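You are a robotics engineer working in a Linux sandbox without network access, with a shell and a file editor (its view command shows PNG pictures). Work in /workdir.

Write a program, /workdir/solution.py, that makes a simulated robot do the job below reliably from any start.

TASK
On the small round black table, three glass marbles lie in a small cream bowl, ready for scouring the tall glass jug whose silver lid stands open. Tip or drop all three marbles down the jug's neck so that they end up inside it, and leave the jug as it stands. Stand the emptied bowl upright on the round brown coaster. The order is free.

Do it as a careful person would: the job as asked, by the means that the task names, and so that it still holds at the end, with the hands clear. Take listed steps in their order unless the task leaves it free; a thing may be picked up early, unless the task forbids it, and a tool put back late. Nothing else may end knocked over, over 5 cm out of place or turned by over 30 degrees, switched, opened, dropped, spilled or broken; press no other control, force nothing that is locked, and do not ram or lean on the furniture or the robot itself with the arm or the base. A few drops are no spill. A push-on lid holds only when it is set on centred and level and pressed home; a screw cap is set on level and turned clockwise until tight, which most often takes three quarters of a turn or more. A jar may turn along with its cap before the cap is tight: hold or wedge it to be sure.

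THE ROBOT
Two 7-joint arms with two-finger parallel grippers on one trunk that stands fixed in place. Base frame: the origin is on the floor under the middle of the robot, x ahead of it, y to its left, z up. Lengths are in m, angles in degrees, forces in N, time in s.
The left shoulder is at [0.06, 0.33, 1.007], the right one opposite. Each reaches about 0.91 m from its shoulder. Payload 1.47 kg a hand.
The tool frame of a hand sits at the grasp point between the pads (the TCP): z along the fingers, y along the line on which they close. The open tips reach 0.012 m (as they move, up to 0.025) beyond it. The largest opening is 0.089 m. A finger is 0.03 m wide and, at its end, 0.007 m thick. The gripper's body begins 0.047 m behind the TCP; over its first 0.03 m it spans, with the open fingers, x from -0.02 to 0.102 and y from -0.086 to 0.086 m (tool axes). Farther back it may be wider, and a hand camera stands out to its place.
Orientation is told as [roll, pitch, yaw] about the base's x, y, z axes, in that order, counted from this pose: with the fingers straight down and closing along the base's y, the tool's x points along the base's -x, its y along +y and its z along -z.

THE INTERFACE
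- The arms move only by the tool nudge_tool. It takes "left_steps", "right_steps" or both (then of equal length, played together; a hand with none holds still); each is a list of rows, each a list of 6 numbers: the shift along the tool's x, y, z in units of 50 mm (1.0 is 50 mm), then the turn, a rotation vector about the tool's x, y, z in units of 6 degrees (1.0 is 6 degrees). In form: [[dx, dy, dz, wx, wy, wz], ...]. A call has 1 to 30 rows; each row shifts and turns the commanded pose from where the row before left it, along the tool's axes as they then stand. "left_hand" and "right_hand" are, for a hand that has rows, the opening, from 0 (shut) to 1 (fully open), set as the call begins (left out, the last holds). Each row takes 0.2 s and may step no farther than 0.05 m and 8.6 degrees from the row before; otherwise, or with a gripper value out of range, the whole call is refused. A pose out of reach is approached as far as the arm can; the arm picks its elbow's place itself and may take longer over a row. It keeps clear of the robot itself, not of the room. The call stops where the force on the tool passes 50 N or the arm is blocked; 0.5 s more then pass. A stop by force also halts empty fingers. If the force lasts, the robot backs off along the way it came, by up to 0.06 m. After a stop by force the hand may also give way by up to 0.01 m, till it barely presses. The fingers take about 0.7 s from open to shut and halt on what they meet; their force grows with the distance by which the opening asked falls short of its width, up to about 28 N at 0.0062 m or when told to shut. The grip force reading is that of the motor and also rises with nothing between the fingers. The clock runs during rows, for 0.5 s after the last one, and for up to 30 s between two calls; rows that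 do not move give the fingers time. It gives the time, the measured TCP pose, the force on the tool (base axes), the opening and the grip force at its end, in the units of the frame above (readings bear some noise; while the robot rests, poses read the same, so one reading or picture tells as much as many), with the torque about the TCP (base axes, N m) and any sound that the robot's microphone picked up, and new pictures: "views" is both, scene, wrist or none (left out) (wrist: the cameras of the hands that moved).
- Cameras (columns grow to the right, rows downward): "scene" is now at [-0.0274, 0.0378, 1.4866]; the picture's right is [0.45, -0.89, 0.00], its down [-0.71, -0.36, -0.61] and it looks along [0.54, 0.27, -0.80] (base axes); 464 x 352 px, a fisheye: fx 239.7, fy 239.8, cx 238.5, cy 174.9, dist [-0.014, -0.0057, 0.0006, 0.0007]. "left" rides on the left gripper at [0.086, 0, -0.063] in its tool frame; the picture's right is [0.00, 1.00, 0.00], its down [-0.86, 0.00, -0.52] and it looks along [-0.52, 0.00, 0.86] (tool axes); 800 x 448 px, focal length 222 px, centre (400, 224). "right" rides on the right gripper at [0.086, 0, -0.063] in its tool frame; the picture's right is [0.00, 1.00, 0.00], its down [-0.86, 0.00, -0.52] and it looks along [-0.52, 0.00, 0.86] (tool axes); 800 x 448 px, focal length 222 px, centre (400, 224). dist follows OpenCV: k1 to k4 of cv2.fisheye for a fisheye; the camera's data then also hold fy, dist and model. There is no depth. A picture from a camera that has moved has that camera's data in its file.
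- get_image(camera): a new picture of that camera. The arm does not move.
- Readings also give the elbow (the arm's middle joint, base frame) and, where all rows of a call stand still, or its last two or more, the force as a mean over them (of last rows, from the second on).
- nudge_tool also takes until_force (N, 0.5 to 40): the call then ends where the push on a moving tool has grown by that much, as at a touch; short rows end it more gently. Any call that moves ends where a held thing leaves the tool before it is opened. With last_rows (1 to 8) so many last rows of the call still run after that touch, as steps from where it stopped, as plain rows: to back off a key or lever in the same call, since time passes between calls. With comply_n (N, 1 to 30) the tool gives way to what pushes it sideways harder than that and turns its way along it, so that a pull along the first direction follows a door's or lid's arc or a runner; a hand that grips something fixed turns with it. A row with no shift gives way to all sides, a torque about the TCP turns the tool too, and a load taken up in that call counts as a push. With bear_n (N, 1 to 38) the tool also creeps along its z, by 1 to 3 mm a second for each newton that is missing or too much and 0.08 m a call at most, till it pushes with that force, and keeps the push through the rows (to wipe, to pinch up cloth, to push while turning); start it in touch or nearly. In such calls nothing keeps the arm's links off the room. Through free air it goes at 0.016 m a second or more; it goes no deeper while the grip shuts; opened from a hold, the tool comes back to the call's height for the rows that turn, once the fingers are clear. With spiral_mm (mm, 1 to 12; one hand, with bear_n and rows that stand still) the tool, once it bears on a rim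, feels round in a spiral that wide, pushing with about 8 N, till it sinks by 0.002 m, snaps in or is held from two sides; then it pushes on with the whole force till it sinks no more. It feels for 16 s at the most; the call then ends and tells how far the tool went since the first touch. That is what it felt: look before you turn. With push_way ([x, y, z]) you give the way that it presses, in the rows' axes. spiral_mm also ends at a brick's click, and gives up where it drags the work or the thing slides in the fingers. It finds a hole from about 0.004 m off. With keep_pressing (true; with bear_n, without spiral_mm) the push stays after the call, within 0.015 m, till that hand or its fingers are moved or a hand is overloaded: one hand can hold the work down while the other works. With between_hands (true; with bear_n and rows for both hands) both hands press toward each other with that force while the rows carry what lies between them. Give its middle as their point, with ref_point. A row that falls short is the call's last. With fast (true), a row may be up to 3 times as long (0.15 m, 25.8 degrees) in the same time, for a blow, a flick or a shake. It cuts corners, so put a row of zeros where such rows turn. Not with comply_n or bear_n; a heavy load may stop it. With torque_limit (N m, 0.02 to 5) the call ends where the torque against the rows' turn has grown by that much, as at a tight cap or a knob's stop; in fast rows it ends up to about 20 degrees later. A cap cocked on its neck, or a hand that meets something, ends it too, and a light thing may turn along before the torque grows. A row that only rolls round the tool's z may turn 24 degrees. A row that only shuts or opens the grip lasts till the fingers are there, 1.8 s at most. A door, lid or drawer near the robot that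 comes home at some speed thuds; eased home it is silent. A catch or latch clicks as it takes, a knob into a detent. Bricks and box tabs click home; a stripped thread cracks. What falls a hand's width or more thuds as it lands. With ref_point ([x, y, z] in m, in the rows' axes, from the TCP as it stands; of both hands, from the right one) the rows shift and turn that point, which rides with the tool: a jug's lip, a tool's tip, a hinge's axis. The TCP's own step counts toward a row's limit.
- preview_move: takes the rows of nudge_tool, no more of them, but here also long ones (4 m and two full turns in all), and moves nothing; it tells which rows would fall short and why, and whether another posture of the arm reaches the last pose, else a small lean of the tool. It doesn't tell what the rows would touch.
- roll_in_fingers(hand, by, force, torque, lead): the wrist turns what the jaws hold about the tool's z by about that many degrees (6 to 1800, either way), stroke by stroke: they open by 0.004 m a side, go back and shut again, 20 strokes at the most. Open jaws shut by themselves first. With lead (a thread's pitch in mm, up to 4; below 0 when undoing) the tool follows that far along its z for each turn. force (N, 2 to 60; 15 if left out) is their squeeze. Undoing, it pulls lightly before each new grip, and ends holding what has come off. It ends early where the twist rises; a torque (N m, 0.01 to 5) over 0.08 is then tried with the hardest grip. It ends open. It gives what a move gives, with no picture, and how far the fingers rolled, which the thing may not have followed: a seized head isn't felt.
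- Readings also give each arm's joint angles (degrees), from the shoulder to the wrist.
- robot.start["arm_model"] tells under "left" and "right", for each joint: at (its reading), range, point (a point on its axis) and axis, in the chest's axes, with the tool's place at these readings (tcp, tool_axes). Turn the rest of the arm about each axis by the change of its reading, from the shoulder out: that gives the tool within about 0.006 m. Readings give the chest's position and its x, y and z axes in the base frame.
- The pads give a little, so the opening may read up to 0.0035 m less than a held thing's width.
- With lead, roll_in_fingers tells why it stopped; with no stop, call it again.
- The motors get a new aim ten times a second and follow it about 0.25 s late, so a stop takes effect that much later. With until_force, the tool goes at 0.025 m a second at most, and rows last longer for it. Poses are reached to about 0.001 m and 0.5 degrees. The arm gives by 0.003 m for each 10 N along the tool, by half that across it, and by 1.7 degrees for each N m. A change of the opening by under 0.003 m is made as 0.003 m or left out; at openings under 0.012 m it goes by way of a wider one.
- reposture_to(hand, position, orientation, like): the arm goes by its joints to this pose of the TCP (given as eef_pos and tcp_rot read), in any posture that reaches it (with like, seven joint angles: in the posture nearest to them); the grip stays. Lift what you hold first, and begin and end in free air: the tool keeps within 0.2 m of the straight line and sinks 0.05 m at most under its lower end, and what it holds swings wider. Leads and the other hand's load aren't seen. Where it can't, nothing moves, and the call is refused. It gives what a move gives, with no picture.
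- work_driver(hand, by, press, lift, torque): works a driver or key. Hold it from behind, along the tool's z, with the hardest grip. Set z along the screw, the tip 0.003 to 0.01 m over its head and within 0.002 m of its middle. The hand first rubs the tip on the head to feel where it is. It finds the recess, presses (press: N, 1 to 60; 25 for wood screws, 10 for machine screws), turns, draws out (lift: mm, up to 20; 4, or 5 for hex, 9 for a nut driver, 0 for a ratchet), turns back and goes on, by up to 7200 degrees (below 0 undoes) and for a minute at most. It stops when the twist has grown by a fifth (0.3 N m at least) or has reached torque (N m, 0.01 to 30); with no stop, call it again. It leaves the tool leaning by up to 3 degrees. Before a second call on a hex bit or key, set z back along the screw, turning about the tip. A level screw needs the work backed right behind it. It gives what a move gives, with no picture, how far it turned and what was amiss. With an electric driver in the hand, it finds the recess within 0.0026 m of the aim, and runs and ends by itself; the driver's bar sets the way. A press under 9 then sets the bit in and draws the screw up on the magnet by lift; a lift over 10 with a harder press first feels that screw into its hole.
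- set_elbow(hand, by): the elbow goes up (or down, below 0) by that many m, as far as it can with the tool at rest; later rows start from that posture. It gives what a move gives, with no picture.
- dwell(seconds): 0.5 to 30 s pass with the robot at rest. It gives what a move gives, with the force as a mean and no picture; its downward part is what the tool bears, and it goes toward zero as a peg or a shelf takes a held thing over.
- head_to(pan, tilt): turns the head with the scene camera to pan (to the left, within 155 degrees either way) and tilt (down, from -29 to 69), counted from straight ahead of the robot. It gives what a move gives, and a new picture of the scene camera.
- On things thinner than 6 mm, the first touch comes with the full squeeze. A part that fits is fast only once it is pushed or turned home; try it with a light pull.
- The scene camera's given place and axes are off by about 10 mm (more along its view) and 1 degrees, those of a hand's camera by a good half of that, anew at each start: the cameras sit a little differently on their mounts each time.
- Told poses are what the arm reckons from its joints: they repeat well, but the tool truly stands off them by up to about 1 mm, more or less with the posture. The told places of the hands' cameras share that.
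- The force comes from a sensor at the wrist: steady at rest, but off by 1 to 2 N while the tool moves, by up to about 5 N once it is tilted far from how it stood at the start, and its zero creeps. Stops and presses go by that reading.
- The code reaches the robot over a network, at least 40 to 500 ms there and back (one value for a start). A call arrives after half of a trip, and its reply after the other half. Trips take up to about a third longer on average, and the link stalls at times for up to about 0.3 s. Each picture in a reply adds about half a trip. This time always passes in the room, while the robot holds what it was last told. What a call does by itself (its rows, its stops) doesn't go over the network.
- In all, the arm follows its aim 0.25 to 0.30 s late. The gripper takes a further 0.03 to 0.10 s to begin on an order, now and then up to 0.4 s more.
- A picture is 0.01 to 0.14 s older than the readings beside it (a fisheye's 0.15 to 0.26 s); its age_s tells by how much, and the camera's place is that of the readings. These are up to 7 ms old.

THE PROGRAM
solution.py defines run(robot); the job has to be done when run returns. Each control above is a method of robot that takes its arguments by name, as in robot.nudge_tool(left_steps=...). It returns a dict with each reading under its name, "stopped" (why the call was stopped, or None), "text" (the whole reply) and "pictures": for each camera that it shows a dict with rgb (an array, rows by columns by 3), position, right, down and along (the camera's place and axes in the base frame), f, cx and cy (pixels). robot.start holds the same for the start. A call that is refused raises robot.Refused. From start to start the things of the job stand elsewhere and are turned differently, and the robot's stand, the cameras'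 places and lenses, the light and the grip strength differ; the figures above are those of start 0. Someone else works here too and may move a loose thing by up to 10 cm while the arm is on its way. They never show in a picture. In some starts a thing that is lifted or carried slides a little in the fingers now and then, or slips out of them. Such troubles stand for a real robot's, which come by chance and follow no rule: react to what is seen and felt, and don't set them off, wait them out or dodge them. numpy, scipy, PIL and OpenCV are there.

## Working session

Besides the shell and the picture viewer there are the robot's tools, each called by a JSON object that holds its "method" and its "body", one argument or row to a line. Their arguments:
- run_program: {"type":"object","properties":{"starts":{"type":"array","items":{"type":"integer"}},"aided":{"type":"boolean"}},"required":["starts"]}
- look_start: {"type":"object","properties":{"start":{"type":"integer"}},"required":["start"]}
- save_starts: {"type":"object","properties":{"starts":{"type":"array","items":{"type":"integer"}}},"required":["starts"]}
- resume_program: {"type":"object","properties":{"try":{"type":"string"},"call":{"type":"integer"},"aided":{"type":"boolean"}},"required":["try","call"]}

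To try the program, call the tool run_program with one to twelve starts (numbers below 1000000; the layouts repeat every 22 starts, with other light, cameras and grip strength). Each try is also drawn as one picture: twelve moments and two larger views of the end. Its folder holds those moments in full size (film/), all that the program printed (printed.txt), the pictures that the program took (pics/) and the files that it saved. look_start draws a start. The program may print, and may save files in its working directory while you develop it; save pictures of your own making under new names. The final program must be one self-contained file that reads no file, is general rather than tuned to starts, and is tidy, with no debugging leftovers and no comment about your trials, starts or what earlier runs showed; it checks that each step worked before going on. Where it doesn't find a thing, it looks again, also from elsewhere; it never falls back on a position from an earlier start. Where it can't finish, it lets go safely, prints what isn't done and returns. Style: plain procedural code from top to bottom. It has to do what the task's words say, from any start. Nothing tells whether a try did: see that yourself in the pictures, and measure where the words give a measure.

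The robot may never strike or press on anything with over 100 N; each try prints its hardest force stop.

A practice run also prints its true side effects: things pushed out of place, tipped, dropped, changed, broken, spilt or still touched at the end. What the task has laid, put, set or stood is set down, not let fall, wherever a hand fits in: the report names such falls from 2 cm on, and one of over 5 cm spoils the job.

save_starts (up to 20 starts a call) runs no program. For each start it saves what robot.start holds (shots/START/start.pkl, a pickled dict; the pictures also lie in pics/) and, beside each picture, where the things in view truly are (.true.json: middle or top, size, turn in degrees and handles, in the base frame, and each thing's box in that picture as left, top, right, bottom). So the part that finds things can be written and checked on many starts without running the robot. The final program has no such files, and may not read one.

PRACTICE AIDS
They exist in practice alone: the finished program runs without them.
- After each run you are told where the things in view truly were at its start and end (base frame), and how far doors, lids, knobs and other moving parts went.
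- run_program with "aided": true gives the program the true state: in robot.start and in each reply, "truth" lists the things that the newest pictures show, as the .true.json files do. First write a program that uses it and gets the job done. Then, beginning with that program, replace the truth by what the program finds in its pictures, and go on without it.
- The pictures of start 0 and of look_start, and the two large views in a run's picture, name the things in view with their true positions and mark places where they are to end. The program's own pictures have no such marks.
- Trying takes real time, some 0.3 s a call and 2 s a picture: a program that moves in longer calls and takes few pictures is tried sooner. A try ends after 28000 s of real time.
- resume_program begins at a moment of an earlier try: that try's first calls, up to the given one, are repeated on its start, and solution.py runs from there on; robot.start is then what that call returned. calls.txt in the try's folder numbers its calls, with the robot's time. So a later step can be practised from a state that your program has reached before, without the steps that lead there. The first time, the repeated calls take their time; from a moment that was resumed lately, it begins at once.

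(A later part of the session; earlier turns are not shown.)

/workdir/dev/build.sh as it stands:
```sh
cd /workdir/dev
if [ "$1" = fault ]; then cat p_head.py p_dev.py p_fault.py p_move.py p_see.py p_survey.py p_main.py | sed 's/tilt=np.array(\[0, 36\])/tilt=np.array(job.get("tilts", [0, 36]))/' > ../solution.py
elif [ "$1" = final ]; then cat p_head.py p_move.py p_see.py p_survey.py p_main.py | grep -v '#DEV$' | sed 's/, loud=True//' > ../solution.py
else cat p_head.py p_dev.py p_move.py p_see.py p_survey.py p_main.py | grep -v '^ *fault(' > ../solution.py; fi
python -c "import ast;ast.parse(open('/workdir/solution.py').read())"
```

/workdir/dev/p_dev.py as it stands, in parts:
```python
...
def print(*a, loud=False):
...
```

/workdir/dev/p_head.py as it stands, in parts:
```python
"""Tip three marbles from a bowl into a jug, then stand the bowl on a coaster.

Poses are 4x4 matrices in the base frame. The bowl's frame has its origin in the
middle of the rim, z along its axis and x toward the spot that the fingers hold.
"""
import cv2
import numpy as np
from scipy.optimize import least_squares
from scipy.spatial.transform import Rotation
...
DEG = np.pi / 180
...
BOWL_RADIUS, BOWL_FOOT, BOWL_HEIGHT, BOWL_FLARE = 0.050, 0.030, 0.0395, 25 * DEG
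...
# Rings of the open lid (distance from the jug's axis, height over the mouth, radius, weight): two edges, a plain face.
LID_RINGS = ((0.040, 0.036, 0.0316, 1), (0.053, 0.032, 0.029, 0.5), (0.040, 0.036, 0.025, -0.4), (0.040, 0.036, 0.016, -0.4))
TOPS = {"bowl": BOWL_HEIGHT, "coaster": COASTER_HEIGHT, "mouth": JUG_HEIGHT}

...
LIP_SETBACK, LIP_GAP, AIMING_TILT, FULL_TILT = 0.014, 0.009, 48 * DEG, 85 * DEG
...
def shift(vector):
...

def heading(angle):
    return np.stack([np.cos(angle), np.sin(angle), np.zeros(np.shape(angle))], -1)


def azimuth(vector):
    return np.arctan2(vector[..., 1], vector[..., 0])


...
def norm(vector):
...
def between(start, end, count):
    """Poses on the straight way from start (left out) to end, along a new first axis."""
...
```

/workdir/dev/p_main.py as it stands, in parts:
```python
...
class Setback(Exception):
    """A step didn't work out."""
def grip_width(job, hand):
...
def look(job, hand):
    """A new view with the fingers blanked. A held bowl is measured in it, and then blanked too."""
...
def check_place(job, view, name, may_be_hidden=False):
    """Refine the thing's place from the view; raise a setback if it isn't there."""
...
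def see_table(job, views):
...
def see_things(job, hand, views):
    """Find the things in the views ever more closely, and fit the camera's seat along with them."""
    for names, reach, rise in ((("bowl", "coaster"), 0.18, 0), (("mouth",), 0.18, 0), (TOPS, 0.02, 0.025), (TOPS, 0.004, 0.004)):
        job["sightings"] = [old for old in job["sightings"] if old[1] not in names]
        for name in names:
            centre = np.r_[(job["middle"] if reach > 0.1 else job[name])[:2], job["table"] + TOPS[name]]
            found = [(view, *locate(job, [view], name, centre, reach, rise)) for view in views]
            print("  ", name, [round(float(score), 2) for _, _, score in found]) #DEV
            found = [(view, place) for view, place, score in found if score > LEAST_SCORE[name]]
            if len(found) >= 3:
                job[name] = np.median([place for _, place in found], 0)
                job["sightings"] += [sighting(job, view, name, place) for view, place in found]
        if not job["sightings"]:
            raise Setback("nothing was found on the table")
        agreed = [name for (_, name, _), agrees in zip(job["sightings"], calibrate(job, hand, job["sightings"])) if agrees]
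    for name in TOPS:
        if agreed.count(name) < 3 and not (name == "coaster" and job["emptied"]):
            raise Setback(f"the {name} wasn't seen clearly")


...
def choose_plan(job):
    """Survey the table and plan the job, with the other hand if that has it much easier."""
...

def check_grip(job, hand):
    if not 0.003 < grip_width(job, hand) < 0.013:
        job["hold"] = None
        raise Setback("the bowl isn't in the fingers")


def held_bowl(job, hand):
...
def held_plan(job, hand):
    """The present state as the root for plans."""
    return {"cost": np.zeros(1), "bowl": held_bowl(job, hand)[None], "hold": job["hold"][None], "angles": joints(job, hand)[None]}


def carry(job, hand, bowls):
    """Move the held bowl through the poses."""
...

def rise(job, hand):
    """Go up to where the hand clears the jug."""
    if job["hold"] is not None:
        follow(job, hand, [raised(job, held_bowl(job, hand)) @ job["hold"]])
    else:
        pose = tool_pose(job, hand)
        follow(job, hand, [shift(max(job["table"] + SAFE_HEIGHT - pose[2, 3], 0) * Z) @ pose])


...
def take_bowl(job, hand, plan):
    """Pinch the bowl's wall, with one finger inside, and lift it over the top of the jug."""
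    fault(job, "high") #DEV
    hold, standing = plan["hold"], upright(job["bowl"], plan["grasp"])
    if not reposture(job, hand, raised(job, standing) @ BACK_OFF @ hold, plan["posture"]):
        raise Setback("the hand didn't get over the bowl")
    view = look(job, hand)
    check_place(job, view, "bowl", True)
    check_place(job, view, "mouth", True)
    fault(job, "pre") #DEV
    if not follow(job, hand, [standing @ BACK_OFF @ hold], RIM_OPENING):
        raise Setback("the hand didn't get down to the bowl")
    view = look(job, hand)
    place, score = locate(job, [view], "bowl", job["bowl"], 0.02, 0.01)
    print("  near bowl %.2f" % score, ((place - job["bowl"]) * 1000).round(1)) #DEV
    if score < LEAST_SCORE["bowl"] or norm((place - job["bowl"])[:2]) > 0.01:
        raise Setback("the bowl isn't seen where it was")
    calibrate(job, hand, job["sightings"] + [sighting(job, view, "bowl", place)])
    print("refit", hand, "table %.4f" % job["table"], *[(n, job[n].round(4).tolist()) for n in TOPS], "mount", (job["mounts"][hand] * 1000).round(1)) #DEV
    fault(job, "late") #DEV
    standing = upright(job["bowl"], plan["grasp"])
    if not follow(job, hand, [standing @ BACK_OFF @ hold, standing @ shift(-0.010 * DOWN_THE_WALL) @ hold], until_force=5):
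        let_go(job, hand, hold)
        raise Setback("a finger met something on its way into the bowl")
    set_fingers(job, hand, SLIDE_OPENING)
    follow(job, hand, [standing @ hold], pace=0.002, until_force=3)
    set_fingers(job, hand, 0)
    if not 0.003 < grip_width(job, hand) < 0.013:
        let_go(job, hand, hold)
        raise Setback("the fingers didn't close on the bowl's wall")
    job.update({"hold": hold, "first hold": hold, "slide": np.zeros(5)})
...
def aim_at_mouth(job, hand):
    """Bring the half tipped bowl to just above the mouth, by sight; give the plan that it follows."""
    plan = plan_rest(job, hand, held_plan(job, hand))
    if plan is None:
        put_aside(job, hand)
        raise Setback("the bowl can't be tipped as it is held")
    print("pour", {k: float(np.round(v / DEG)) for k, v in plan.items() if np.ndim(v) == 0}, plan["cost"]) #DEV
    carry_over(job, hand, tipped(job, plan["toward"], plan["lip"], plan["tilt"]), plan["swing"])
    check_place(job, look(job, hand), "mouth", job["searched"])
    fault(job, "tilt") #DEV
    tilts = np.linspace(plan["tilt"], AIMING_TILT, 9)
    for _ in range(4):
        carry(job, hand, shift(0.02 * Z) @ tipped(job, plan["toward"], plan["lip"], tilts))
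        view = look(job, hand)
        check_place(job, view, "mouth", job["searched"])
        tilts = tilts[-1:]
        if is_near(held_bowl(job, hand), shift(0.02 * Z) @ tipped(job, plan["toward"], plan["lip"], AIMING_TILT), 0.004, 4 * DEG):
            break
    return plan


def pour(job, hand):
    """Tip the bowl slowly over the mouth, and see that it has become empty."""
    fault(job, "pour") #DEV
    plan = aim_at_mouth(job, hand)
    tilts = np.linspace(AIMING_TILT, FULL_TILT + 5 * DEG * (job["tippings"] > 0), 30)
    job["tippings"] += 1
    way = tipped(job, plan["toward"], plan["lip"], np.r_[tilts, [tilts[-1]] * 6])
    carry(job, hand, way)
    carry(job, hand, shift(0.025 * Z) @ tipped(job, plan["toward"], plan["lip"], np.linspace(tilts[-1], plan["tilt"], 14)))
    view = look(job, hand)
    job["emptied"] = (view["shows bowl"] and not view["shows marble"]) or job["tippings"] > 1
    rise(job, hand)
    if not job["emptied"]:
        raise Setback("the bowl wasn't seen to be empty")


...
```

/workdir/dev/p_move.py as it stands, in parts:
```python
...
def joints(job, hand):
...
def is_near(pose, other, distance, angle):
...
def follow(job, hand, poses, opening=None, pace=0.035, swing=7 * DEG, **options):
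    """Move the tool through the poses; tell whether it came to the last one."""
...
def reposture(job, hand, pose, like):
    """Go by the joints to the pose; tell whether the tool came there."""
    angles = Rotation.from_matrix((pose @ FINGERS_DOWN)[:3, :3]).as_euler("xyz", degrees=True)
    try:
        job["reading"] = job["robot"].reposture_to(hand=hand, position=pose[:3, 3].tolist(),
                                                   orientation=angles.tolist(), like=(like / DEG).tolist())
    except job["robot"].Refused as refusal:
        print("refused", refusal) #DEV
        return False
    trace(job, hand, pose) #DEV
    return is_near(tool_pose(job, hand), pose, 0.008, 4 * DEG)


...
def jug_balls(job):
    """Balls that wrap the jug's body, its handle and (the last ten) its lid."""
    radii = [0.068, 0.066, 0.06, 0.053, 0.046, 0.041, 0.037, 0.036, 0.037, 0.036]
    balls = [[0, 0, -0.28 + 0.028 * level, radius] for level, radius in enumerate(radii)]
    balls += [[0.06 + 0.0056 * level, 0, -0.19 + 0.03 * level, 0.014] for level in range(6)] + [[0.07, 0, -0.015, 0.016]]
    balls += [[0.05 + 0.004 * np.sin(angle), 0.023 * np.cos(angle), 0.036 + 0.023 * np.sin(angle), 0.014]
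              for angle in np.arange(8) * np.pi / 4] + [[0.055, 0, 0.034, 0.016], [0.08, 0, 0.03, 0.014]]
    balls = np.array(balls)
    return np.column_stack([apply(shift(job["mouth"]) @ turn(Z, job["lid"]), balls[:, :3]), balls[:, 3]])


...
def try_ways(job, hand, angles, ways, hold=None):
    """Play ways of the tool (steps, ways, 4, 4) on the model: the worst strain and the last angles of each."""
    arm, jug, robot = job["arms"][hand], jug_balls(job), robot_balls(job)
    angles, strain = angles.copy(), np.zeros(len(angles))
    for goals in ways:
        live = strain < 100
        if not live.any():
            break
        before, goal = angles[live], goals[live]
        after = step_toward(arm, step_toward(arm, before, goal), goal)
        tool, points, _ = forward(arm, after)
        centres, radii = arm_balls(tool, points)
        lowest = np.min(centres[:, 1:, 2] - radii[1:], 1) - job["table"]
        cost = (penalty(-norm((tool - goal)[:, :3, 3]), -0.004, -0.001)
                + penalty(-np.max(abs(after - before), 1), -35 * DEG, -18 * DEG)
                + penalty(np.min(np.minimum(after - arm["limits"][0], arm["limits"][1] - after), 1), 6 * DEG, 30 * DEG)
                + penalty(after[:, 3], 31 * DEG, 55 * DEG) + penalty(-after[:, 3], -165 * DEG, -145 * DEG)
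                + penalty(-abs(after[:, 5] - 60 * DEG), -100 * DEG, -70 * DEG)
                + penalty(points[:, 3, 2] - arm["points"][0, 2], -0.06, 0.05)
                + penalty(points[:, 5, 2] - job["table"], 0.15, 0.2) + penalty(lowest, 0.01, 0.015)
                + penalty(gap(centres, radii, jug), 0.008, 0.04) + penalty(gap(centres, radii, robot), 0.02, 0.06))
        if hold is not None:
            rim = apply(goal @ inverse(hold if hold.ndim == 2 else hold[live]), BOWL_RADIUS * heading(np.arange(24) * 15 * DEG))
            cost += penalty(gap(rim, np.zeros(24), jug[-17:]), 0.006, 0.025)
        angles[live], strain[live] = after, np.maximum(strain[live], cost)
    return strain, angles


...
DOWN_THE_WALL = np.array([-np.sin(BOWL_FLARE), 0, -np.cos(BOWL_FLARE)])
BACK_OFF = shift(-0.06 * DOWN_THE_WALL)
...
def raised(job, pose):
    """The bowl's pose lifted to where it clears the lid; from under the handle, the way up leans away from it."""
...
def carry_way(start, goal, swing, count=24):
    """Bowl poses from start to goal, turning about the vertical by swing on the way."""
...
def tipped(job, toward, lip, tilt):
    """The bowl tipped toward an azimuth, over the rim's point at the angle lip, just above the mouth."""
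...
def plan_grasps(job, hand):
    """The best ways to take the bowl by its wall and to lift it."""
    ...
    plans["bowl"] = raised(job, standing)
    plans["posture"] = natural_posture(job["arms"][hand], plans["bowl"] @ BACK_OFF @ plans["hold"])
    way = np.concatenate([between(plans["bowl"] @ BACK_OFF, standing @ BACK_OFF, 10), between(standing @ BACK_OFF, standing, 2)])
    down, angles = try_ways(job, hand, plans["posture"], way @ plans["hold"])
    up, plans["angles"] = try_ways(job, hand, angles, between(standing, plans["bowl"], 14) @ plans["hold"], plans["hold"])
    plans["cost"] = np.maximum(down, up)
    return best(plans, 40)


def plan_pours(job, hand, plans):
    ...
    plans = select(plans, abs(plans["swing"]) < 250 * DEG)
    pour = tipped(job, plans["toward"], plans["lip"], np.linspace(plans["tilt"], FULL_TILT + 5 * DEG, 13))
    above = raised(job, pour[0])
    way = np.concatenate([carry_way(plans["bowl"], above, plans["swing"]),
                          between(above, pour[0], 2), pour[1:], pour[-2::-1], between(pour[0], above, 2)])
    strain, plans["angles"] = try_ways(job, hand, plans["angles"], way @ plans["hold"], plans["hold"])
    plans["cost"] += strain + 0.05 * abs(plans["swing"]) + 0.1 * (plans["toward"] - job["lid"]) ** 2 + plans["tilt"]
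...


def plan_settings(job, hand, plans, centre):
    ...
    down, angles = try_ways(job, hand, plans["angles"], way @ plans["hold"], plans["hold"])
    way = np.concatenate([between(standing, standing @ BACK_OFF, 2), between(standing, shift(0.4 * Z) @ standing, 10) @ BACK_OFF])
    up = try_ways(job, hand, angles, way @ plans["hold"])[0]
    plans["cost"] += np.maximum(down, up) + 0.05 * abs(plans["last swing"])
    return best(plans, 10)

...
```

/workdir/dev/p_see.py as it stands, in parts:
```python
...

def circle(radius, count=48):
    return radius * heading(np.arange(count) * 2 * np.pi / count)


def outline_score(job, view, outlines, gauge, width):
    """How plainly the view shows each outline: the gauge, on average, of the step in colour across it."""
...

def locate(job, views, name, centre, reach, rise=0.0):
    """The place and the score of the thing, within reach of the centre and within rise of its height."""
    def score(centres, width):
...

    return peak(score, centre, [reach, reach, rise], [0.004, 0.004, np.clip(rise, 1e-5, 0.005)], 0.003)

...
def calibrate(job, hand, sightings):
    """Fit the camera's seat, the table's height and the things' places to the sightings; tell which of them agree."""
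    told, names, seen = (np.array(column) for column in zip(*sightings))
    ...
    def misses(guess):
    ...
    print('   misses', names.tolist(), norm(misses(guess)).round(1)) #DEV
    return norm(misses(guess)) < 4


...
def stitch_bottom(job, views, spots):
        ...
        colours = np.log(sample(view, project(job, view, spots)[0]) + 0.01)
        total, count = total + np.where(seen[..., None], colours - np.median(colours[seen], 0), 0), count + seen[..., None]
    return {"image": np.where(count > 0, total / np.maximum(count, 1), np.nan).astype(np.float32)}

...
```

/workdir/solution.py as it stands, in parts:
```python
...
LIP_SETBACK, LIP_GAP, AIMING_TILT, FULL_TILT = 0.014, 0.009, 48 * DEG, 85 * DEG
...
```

```bash
cd /workdir/dev && python - <<'EOF'
def sub(path, old, new):
    s=open(path).read(); assert s.count(old)==1,(path,old,s.count(old)); open(path,'w').write(s.replace(old,new))
sub('p_head.py','''LID_RINGS = ((0.040, 0.036, 0.0316, 1), (0.053, 0.032, 0.029, 0.5), (0.040, 0.036, 0.025, -0.4), (0.040, 0.036, 0.016, -0.4))''',
'''LID_RINGS = ((0.040, 0.036, 0.0316, 1), (0.053, 0.032, 0.029, 0.5),
             (0.040, 0.036, 0.025, -0.4), (0.040, 0.036, 0.016, -0.4))''')
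sub('p_head.py','''"""Tip three marbles from a bowl into a jug, then stand the bowl on a coaster.

Poses are''','''"""Tip three marbles from a bowl into a jug, then stand the bowl on a coaster.

A hand's camera surveys the table, and a model of the arm picks the grasp and the way
round the jug's lid. The hand pinches the bowl's wall, tips it over the mouth and sets it
down, all by sight. A step that fails raises a Setback, after which the program looks anew
and does what is left. The dict "job" holds all that is known.

Poses are''')
sub('p_head.py','''def heading(angle):''','''def heading(angle):''')
s=open('p_see.py').read()
blk='''def circle(radius, count=48):
    return radius * heading(np.arange(count) * 2 * np.pi / count)


'''
assert blk in s; open('p_see.py','w').write(s.replace(blk,''))
sub('p_head.py','def azimuth(vector):',blk+'def azimuth(vector):')
sub('p_move.py','''    balls += [[0.06 + 0.0056 * level, 0, -0.19 + 0.03 * level, 0.014] for level in range(6)] + [[0.07, 0, -0.015, 0.016]]
''','''    balls += [[0.06 + 0.0056 * level, 0, -0.19 + 0.03 * level, 0.014] for level in range(6)]
    balls += [[0.07, 0, -0.015, 0.016]]
''')
sub('p_move.py','BOWL_RADIUS * heading(np.arange(24) * 15 * DEG))','circle(BOWL_RADIUS, 24))')
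sub('p_move.py','''    way = np.concatenate([between(plans["bowl"] @ BACK_OFF, standing @ BACK_OFF, 10), between(standing @ BACK_OFF, standing, 2)])
    down, angles = try_ways(job, hand, plans["posture"], way @ plans["hold"])
    up, plans["angles"] = try_ways(job, hand, angles, between(standing, plans["bowl"], 14) @ plans["hold"], plans["hold"])
''','''    way = np.concatenate([between(plans["bowl"] @ BACK_OFF, standing @ BACK_OFF, 10),
                          between(standing @ BACK_OFF, standing, 2)])
    down, angles = try_ways(job, hand, plans["posture"], way @ plans["hold"])
    way = between(standing, plans["bowl"], 14)
    up, plans["angles"] = try_ways(job, hand, angles, way @ plans["hold"], plans["hold"])
''')
sub('p_move.py','''    way = np.concatenate([between(standing, standing @ BACK_OFF, 2), between(standing, shift(0.4 * Z) @ standing, 10) @ BACK_OFF])
''','''    way = np.concatenate([between(standing, standing @ BACK_OFF, 2),
                          between(standing, shift(0.4 * Z) @ standing, 10) @ BACK_OFF])
''')
s=open('p_move.py').read(); open('p_move.py','w').write(s.rstrip('\n')+'\n\n\n')
sub('p_see.py','''        total, count = total + np.where(seen[..., None], colours - np.median(colours[seen], 0), 0), count + seen[..., None]
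''','''        total = total + np.where(seen[..., None], colours - np.median(colours[seen], 0), 0)
        count = count + seen[..., None]
''')
sub('p_main.py','''    for names, reach, rise in ((("bowl", "coaster"), 0.18, 0), (("mouth",), 0.18, 0), (TOPS, 0.02, 0.025), (TOPS, 0.004, 0.004)):
''','''    for names, reach, play in ((("bowl", "coaster"), 0.18, 0), (("mouth",), 0.18, 0),
                               (TOPS, 0.02, 0.025), (TOPS, 0.004, 0.004)):
''')
sub('p_main.py','name, centre, reach, rise)) for view','name, centre, reach, play)) for view')
sub('p_see.py','''def locate(job, views, name, centre, reach, rise=0.0):
    """The place and the score of the thing, within reach of the centre and within rise of its height."""''','''def locate(job, views, name, centre, reach, play=0.0):
    """The place and the score of the thing, within reach of the centre and with some play in its height."""''')
sub('p_see.py','[reach, reach, rise], [0.004, 0.004, np.clip(rise, 1e-5, 0.005)]','[reach, reach, play], [0.004, 0.004, np.clip(play, 1e-5, 0.005)]')
sub('p_main.py','''        agreed = [name for (_, name, _), agrees in zip(job["sightings"], calibrate(job, hand, job["sightings"])) if agrees]
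''','''        agreed = calibrate(job, hand, job["sightings"])
''')
sub('p_see.py','''sightings; tell which of them agree."""''','''sightings; name those that agree."""''')
sub('p_see.py','''    return norm(misses(guess)) < 4
''','''    return list(names[norm(misses(guess)) < 4])
''')
sub('p_main.py','''"hold": job["hold"][None], "angles": joints(job, hand)[None]}''','''"hold": job["hold"][None],
            "angles": joints(job, hand)[None]}''')
sub('p_main.py','''    if not follow(job, hand, [standing @ BACK_OFF @ hold, standing @ shift(-0.010 * DOWN_THE_WALL) @ hold], until_force=5):
''','''    if not follow(job, hand, standing @ [BACK_OFF, shift(-0.010 * DOWN_THE_WALL)] @ hold, until_force=5):
''')
sub('p_main.py','''        if is_near(held_bowl(job, hand), shift(0.02 * Z) @ tipped(job, plan["toward"], plan["lip"], AIMING_TILT), 0.004, 4 * DEG):
''','''        aim = shift(0.02 * Z) @ tipped(job, plan["toward"], plan["lip"], AIMING_TILT)
        if is_near(held_bowl(job, hand), aim, 0.004, 4 * DEG):
''')
sub('p_main.py','''        view = look(job, hand)
        check_place(job, view, "mouth", job["searched"])
        tilts = tilts[-1:]
''','''        check_place(job, look(job, hand), "mouth", job["searched"])
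        tilts = tilts[-1:]
''')
sub('p_main.py','''    way = tipped(job, plan["toward"], plan["lip"], np.r_[tilts, [tilts[-1]] * 6])
    carry(job, hand, way)
    carry(job, hand, shift(0.025 * Z) @ tipped(job, plan["toward"], plan["lip"], np.linspace(tilts[-1], plan["tilt"], 14)))
''','''    carry(job, hand, tipped(job, plan["toward"], plan["lip"], np.r_[tilts, [tilts[-1]] * 6]))
    tilts = np.linspace(tilts[-1], plan["tilt"], 14)
    carry(job, hand, shift(0.025 * Z) @ tipped(job, plan["toward"], plan["lip"], tilts))
''')
sub('p_main.py','''    rise(job, hand)
    return views
''','''    rise(job, hand)
    if not views:
        raise Setback("the camera didn't get down to the jug")
    return views
''')
sub('p_main.py','''def check_grip(job, hand):
    if not 0.003 < grip_width(job, hand) < 0.013:
''','''def pinches_wall(job, hand):
    return 0.003 < grip_width(job, hand) < 0.013


def check_grip(job, hand):
    if not pinches_wall(job, hand):
''')
sub('p_main.py','''    if not 0.003 < grip_width(job, hand) < 0.013:
        let_go''','''    if not pinches_wall(job, hand):
        let_go''')
sub('p_move.py','''    except job["robot"].Refused as refusal:
        print("refused", refusal) #DEV
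''','''    except job["robot"].Refused:
        print("refused") #DEV
''')
EOF
sh build.sh final && cd .. && awk 'length>120{print FNR": "$0}' solution.py; python - <<'EOF'
import ast,re
s=open('/workdir/solution.py').read(); t=ast.parse(s)
names=[n.name for n in t.body if isinstance(n,(ast.FunctionDef,ast.ClassDef))]
for n in t.body:
    if isinstance(n,ast.Assign):
        names+= [x.id for x in ast.walk(n.targets[0]) if isinstance(x,ast.Name)]
print([n for n in names if len(re.findall(r'\b'+n+r'\b',s))<2])
for f in ast.walk(t):
    if isinstance(f,ast.FunctionDef):
        st={x.id for x in ast.walk(f) if isinstance(x,ast.Name) and isinstance(x.ctx,ast.Store)}|{a.arg for a in f.args.args}
        ld={x.id for x in ast.walk(f) if isinstance(x,ast.Name) and isinstance(x.ctx,ast.Load)}
        if st-ld-{'_'}: print(f.name,st-ld)
        if (st&set(names)): print('shadow',f.name,st&set(names))
EOF
sed -n '/^# -* looking/,$p' solution.py
```

```text
['run']
shadow plan_pours {'pour'}
# ---------------------------------------------------------------- looking

class Setback(Exception):
    """A step didn't work out."""


def grip_width(job, hand):
    return job["reading"][hand + "_gripper_width"]


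def look(job, hand):
    """A new view with the fingers blanked. A held bowl is measured in it, and then blanked too."""
    reply = job["robot"].get_image(camera=hand)
    view = make_view(reply["pictures"][hand], hand, tool_pose(job, hand))
    hide_fingers(job, view, grip_width(job, hand))
    if job["hold"] is not None:
        slide, score = locate_slide(job, view, job["first hold"], job["slide"])
        view["shows bowl"] = score > LEAST_SCORE["held bowl"]
        if view["shows bowl"]:
            job["slide"], job["hold"] = slide, slid(job["first hold"], slide)
        bowl = view["tool"] @ inverse(job["hold"])
        view["shows marble"] = marble_score(job, view, bowl) > LEAST_SCORE["marble in bowl"]
        hide_bowl(job, view, bowl)
    return view


def spot(job, views, name):
    """Search as far around the thing's known place as someone may have moved it: its place and the score."""
    place, score = locate(job, views, name, job[name], 0.11)
    return place, score


def check_place(job, view, name, may_be_hidden=False):
    """Refine the thing's place from the view; raise a setback if it isn't there."""
    place, score = spot(job, [view], name)
    if score > LEAST_SCORE[name] and norm(place - job[name]) < 0.012:
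        job[name] = place
    elif score > LEAST_SCORE[name] + 0.15 or not may_be_hidden:
        raise Setback(f"the {name} isn't seen where it was")


def see_table(job, views):
    def score(centres, width):
        return np.mean([thing_score(job, view, "table", centres, width) for view in views], 0)

    centre, plainness = peak(score, np.array([0.55, 0, 0.6]), [0.35, 0.5, 0.2], [0.02] * 3, 0.016)
    if plainness > LEAST_SCORE["table"]:
        job["middle"], job["table"] = centre - TABLE_EDGE * Z, centre[2] - TABLE_EDGE
    return plainness > LEAST_SCORE["table"]


def find_table(job):
    """Find the table with both hands' cameras, and choose the nearer hand."""
    for step in ([0, 0, 0], [0.1, 0, 0.02], [0, 0.12, 0], [0, -0.24, 0], [-0.1, 0.12, 0]):
        for hand in HANDS[::1 if step[1] >= 0 else -1]:
            follow(job, hand, [shift(step) @ tool_pose(job, hand)], 1)
        if see_table(job, [look(job, hand) for hand in HANDS]):
            job.update({name: job["middle"] + height * Z for name, height in TOPS.items()})
            job["hand"] = min(HANDS, key=lambda hand: norm(job["arms"][hand]["points"][0] - job["middle"]))
            return
    raise Setback("the round table wasn't found")


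def see_things(job, hand, views):
    """Find the things in the views ever more closely, and fit the camera's seat along with them."""
    for names, reach, play in ((("bowl", "coaster"), 0.18, 0), (("mouth",), 0.18, 0),
                               (TOPS, 0.02, 0.025), (TOPS, 0.004, 0.004)):
        job["sightings"] = [old for old in job["sightings"] if old[1] not in names]
        for name in names:
            centre = np.r_[(job["middle"] if reach > 0.1 else job[name])[:2], job["table"] + TOPS[name]]
            found = [(view, *locate(job, [view], name, centre, reach, play)) for view in views]
            found = [(view, place) for view, place, score in found if score > LEAST_SCORE[name]]
            if len(found) >= 3:
                job[name] = np.median([place for _, place in found], 0)
                job["sightings"] += [sighting(job, view, name, place) for view, place in found]
        if not job["sightings"]:
            raise Setback("nothing was found on the table")
        agreed = calibrate(job, hand, job["sightings"])
    for name in TOPS:
        if agreed.count(name) < 3 and not (name == "coaster" and job["emptied"]):
            raise Setback(f"the {name} wasn't seen clearly")


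def look_around(job, hand):
    """Put the other hand out of the way and view the table from several sides."""
    other = HANDS[hand == "left"]
    shoulder = job["arms"][other]["points"][0]
    aside = shift(shoulder + [0.27, 0.22 * np.sign(shoulder[1]), 0.14]) @ FINGERS_DOWN
    if not reposture(job, other, aside, natural_posture(job["arms"][other], aside[None])[0]):
        raise Setback(f"the {other} hand didn't get out of the way")
    set_fingers(job, hand, 1)
    views = [look(job, hand) for pose, posture in viewpoints(job, hand, job["middle"] + 0.11 * Z, 5 + job["setbacks"])
             if reposture(job, hand, pose, posture)]
    if len(views) < 3:
        raise Setback(f"the {hand} hand didn't get over the table")
    return views


def survey(job, hand):
    """Measure where everything stands."""
    views = look_around(job, hand)
    if not see_table(job, views):
        job["middle"] = None
        raise Setback("the table wasn't seen from above")
    job["sightings"] = []
    see_things(job, hand, views)
    job["lid"], margin = locate_lid(job, views)
    if margin < 1:
        raise Setback("the jug's lid wasn't seen clearly")


def choose_plan(job):
    """Survey the table and plan the job, with the other hand if that has it much easier."""
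    survey(job, job["hand"])
    plans = {hand: plan_rest(job, hand, plan_grasps(job, hand)) for hand in HANDS}
    costs = {hand: plan["cost"] + 0.5 * (hand != job["hand"]) for hand, plan in plans.items() if plan}
    if costs and min(costs, key=costs.get) != job["hand"]:
        job["hand"] = min(costs, key=costs.get)
        survey(job, job["hand"])
        plans[job["hand"]] = plan_rest(job, job["hand"], plan_grasps(job, job["hand"]))
    if plans[job["hand"]] is None:
        raise Setback("no way for the arm was found")
    return plans[job["hand"]]


# ---------------------------------------------------------------- handling the bowl

def pinches_wall(job, hand):
    return 0.003 < grip_width(job, hand) < 0.013


def check_grip(job, hand):
    if not pinches_wall(job, hand):
        job["hold"] = None
        raise Setback("the bowl isn't in the fingers")


def held_bowl(job, hand):
    return tool_pose(job, hand) @ inverse(job["hold"])


def held_plan(job, hand):
    """The present state as the root for plans."""
    return {"cost": np.zeros(1), "bowl": held_bowl(job, hand)[None], "hold": job["hold"][None],
            "angles": joints(job, hand)[None]}


def carry(job, hand, bowls):
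    """Move the held bowl through the poses."""
    arrived = follow(job, hand, np.array(bowls) @ job["hold"])
    check_grip(job, hand)
    if not arrived:
        raise Setback("the arm was held up with the bowl")


def carry_over(job, hand, goal, swing):
    """Carry the bowl over the top of the jug to above the goal."""
    carry(job, hand, carry_way(held_bowl(job, hand), raised(job, goal), swing, 12))


def rise(job, hand):
    """Go up to where the hand clears the jug."""
    if job["hold"] is not None:
        follow(job, hand, [raised(job, held_bowl(job, hand)) @ job["hold"]])
    else:
        pose = tool_pose(job, hand)
        follow(job, hand, [shift(max(job["table"] + SAFE_HEIGHT - pose[2, 3], 0) * Z) @ pose])


def let_go(job, hand, hold):
    """Open the fingers a little and draw them off the wall of the standing bowl."""
    job["hold"] = None
    set_fingers(job, hand, RIM_OPENING)
    follow(job, hand, [tool_pose(job, hand) @ inverse(hold) @ BACK_OFF @ hold])


def look_from_above(job, hand, centre):
    """Views from around the centre, with the camera so placed that the held bowl doesn't hide it."""
    views = []
    for place in apply(upright([*centre[:2], job["table"] + SAFE_HEIGHT], job["setbacks"]), circle(0.05, 3)):
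        plans = branch(held_plan(job, hand), swing=np.linspace(-90, 90, 13) * DEG)
        goals = upright(place, azimuth(plans["bowl"][:, :3, 0]) + plans["swing"])
        goals = raised(job, goals @ shift(-apply(job["hold"], CAMERA_PLACE[None])[0]))
        strain = try_ways(job, hand, plans["angles"], carry_way(plans["bowl"], goals, plans["swing"]) @ job["hold"])[0]
        easiest = np.argmin(strain + 0.2 * abs(plans["swing"]))
        if strain[easiest] < 100:
            carry_over(job, hand, goals[easiest], plans["swing"][easiest])
            views.append(look(job, hand))
    return views or [look(job, hand)]


def find_again(job, hand):
    """Find the jug and the coaster anew, with the bowl in the hand."""
    for name in ("mouth", "coaster"):
        views = look_from_above(job, hand, job[name])
        place, score = spot(job, views, name)
        if score < LEAST_SCORE[name]:
            raise Setback(f"the {name} wasn't found again")
        job[name] = place
        if name == "mouth":
            lid, margin = locate_lid(job, views)
            job["lid"] = lid if margin > 1 else job["lid"]


def take_bowl(job, hand, plan):
    """Pinch the bowl's wall, with one finger inside, and lift it over the top of the jug."""
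    hold, standing = plan["hold"], upright(job["bowl"], plan["grasp"])
    if not reposture(job, hand, raised(job, standing) @ BACK_OFF @ hold, plan["posture"]):
        raise Setback("the hand didn't get over the bowl")
    view = look(job, hand)
    check_place(job, view, "bowl", True)
    check_place(job, view, "mouth", True)
    if not follow(job, hand, [standing @ BACK_OFF @ hold], RIM_OPENING):
        raise Setback("the hand didn't get down to the bowl")
    view = look(job, hand)
    place, score = locate(job, [view], "bowl", job["bowl"], 0.02, 0.01)
    if score < LEAST_SCORE["bowl"] or norm((place - job["bowl"])[:2]) > 0.01:
        raise Setback("the bowl isn't seen where it was")
    calibrate(job, hand, job["sightings"] + [sighting(job, view, "bowl", place)])
    standing = upright(job["bowl"], plan["grasp"])
    if not follow(job, hand, standing @ [BACK_OFF, shift(-0.010 * DOWN_THE_WALL)] @ hold, until_force=5):
        let_go(job, hand, hold)
        raise Setback("a finger met something on its way into the bowl")
    set_fingers(job, hand, SLIDE_OPENING)
    follow(job, hand, [standing @ hold], pace=0.002, until_force=3)
    set_fingers(job, hand, 0)
    if not pinches_wall(job, hand):
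        let_go(job, hand, hold)
        raise Setback("the fingers didn't close on the bowl's wall")
    job.update({"hold": hold, "first hold": hold, "slide": np.zeros(5)})
    carry(job, hand, [shift(0.03 * Z) @ held_bowl(job, hand)])
    if not look(job, hand)["shows bowl"]:
        lower_bowl(job, hand, standing)
        raise Setback("the bowl doesn't hang in the fingers as it should")
    carry(job, hand, [raised(job, standing)])


def aim_at_mouth(job, hand):
    """Bring the half tipped bowl to just above the mouth, by sight; give the plan that it follows."""
    plan = plan_rest(job, hand, held_plan(job, hand))
    if plan is None:
        put_aside(job, hand)
        raise Setback("the bowl can't be tipped as it is held")
    carry_over(job, hand, tipped(job, plan["toward"], plan["lip"], plan["tilt"]), plan["swing"])
    check_place(job, look(job, hand), "mouth", job["searched"])
    tilts = np.linspace(plan["tilt"], AIMING_TILT, 9)
    for _ in range(4):
        carry(job, hand, shift(0.02 * Z) @ tipped(job, plan["toward"], plan["lip"], tilts))
        check_place(job, look(job, hand), "mouth", job["searched"])
        tilts = tilts[-1:]
        aim = shift(0.02 * Z) @ tipped(job, plan["toward"], plan["lip"], AIMING_TILT)
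        if is_near(held_bowl(job, hand), aim, 0.004, 4 * DEG):
            break
    return plan


def pour(job, hand):
    """Tip the bowl slowly over the mouth, and see that it has become empty."""
    plan = aim_at_mouth(job, hand)
    tilts = np.linspace(AIMING_TILT, FULL_TILT + 5 * DEG * (job["tippings"] > 0), 30)
    job["tippings"] += 1
    carry(job, hand, tipped(job, plan["toward"], plan["lip"], np.r_[tilts, [tilts[-1]] * 6]))
    tilts = np.linspace(tilts[-1], plan["tilt"], 14)
    carry(job, hand, shift(0.025 * Z) @ tipped(job, plan["toward"], plan["lip"], tilts))
    view = look(job, hand)
    job["emptied"] = (view["shows bowl"] and not view["shows marble"]) or job["tippings"] > 1
    rise(job, hand)
    if not job["emptied"]:
        raise Setback("the bowl wasn't seen to be empty")


def hover_over(job, hand, centre):
    """Carry the bowl to high over the centre, turned so that it can be set down there; tell whether there is a way."""
    plans = plan_settings(job, hand, held_plan(job, hand), centre)
    if len(plans["cost"]):
        carry_over(job, hand, upright(centre, plans["setting"][0]), plans["last swing"][0])
    return len(plans["cost"]) > 0


def lower_bowl(job, hand, standing):
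    """Lower the bowl until it touches, and let go of it."""
    carry(job, hand, [shift(0.025 * Z) @ standing])
    follow(job, hand, [shift(-0.025 * Z) @ standing @ job["hold"]], pace=0.002, until_force=3)
    check_grip(job, hand)
    if not job["reading"]["stopped"] or held_bowl(job, hand)[2, 3] > standing[2, 3] + 0.018:
        raise Setback("the bowl didn't touch down where it should")
    let_go(job, hand, job["hold"])


def stand_on_coaster(job, hand):
    """Set the bowl down on the coaster, by sight."""
    if not hover_over(job, hand, job["coaster"] + BOWL_HEIGHT * Z):
        put_aside(job, hand)
        raise Setback("the bowl can't be set on the coaster as it is held")
    angle = azimuth(held_bowl(job, hand)[:3, 0])
    view = look(job, hand)
    check_place(job, view, "mouth", True)
    check_place(job, view, "coaster", job["searched"])
    for stop, may_be_hidden in ((3, job["searched"]), (0, True)):
        standing = upright(job["coaster"] + BOWL_HEIGHT * Z, angle)
        carry(job, hand, [between(standing, raised(job, standing), 10)[stop]])
        check_place(job, look(job, hand), "coaster", may_be_hidden)
    lower_bowl(job, hand, upright(job["coaster"] + BOWL_HEIGHT * Z, angle))
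    rise(job, hand)
    job["stands"] = is_on_coaster(job, hand)
    if not job["stands"]:
        raise Setback("the bowl isn't seen in the middle of the coaster")


def is_on_coaster(job, hand):
    """Look around, and tell whether the bowl stands at the coaster's place, with no part of the coaster elsewhere."""
    views = look_around(job, hand)
    bowl, score = locate(job, views, "bowl", job["coaster"] + BOWL_HEIGHT * Z, 0.11)
    if score < LEAST_SCORE["bowl"]:
        return False
    for view in views:
        hide_bowl(job, view, shift(bowl))
    coaster, score = spot(job, views, "coaster")
    if score > LEAST_SCORE["part of coaster"]:
        job["coaster"] = coaster
    return norm((bowl - job["coaster"])[:2]) < 0.012


def look_down_neck(job, hand):
    """Views from around the jug's axis, which together show all of its bottom through the neck."""
    view = look(job, hand)
    poses = turn(Z, np.arange(18) * 20 * DEG) @ FINGERS_DOWN
    poses[:, :3, 3] = job["mouth"] - poses[:, :3, :3] @ (inverse(view["tool"]) @ camera_pose(job, view))[:3, 3]
    poses[:, 2, 3] = job["table"] + SAFE_HEIGHT
    ways = shift(apply(upright(-0.08 * Z, job["setbacks"]), circle(0.021, 5)))[:, None] @ poses
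    postures = natural_posture(job["arms"][hand], poses)
    strain = try_ways(job, hand, postures, np.r_[[poses], ways])[0]
    easiest = np.argmin(strain)
    if strain[easiest] >= 100 or not reposture(job, hand, poses[easiest], postures[easiest]):
        raise Setback("the camera didn't get over the jug")
    views = [look(job, hand) for pose in ways[:, easiest] if follow(job, hand, [pose])]
    rise(job, hand)
    if not views:
        raise Setback("the camera didn't get down to the jug")
    return views


def check_marbles(job, hand):
    """Count the marbles in the jug."""
    views = look_down_neck(job, hand)
    job["mouth"] = locate(job, views, "mouth", job["mouth"], 0.008)[0]
    job["counted"] = count_marbles(job, views)
    if job["counted"] < MARBLES:
        raise Setback(f"only {job['counted']} of the marbles are seen in the jug")


def put_aside(job, hand):
    """Stand the bowl on a free spot of the table."""
    spots = np.r_[[job["bowl"]], job["middle"] + circle(0.11, 8)]
    spots[:, 2] = job["table"] + BOWL_HEIGHT
    for centre in spots[norm((spots - job["mouth"])[:, :2]) > JUG_RADIUS + BOWL_RADIUS + 0.01]:
        try:
            if job["hold"] is not None and hover_over(job, hand, centre):
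                lower_bowl(job, hand, upright(centre, azimuth(held_bowl(job, hand)[:3, 0])))
        except Setback as setback:
            print(f"Setback: {setback}.")
        rise(job, hand)


# ---------------------------------------------------------------- the job

def do_job(job):
    """Do the steps that are left."""
    if job["middle"] is None:
        find_table(job)
    if job["emptied"] and job["hold"] is None and not job["stands"]:
        job["stands"] = is_on_coaster(job, job["hand"])
    if not job["stands"]:
        job["searched"] = job["hold"] is not None
        if job["searched"]:
            find_again(job, job["hand"])
        else:
            plan = choose_plan(job)
            take_bowl(job, job["hand"], plan)
        if not job["emptied"]:
            pour(job, job["hand"])
        stand_on_coaster(job, job["hand"])
    check_marbles(job, job["hand"])


def run(robot):
    job = {"robot": robot, "reading": robot.start, "arms": {hand: arm_model(robot.start, hand) for hand in HANDS},
           "mounts": {hand: np.zeros(6) for hand in HANDS}, "hand": None, "middle": None, "lid": 0.0, "hold": None,
           "setbacks": 0, "tippings": 0, "emptied": False, "stands": False, "counted": 0}
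    while job["setbacks"] < MOST_SETBACKS:
        try:
            do_job(job)
            print("Done: the marbles are in the jug and the bowl stands on the coaster.")
            return
        except Setback as setback:
            print(f"Setback: {setback}.")
            job["setbacks"] += 1
            if job["hand"]:
                rise(job, job["hand"])
    if job["hold"] is not None:
        put_aside(job, job["hand"])
    if job["counted"] < MARBLES:
        print(f"Not done: {MARBLES - job['counted']} of the marbles haven't been seen in the jug.")
    if not job["stands"]:
        print("Not done: the bowl doesn't stand on the coaster.")
```

```bash
cd /workdir/dev && python - <<'EOF'
def sub(path, old, new):
    s=open(path).read(); assert s.count(old)==1,(path,old,s.count(old)); open(path,'w').write(s.replace(old,new))
sub('p_move.py','''    pour = tipped(job, plans["toward"], plans["lip"], np.linspace(plans["tilt"], FULL_TILT + 5 * DEG, 13))
    above = raised(job, pour[0])
    way = np.concatenate([carry_way(plans["bowl"], above, plans["swing"]),
                          between(above, pour[0], 2), pour[1:], pour[-2::-1], between(pour[0], above, 2)])
''','''    tipping = tipped(job, plans["toward"], plans["lip"], np.linspace(plans["tilt"], FULL_TILT + 5 * DEG, 13))
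    above = raised(job, tipping[0])
    way = np.concatenate([carry_way(plans["bowl"], above, plans["swing"]),
                          between(above, tipping[0], 2), tipping[1:], tipping[-2::-1], between(tipping[0], above, 2)])
''')
sub('p_main.py','''    place, score = locate(job, views, name, job[name], 0.11)
    print("  spot", name, len(views), "%.2f" % score, place.round(4), ((place - job[name]) * 1000).round(1)) #DEV
    return place, score
''','''    place, score = locate(job, views, name, job[name], 0.11) #DEV
    print("  spot", name, len(views), "%.2f" % score, place.round(4), ((place - job[name]) * 1000).round(1)) #DEV
    return place, score #DEV
    return locate(job, views, name, job[name], 0.11)
''')
sub('p_main.py','''def see_table(job, views):
''','''def see_table(job, views):
    """Find the table's top by its round edge; tell whether the views show it."""
''')
sub('p_main.py','''def choose_plan(job):''','''def choose_plan(job):''')
EOF
sh build.sh final && cd .. && awk 'length>120{print FNR": "$0}' solution.py; grep -n 'DEV\|loud\|fault\|pickle\|open(' solution.py; cat runs/012_start0/pics/003_left.json | head -c 700; cp solution.py dev/old/final1.py
```

```text
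479:    random, tops = np.random.default_rng(0), []
{"position": [0.3212, 0.2191, 1.1355], "right": [0.0027, 1.0, 0.0002], "down": [0.8555, -0.0024, 0.5179], "along": [0.5179, -0.0011, -0.8555], "f": 222.1, "cx": 400.0, "cy": 224.0, "age_s": 0.042}
```

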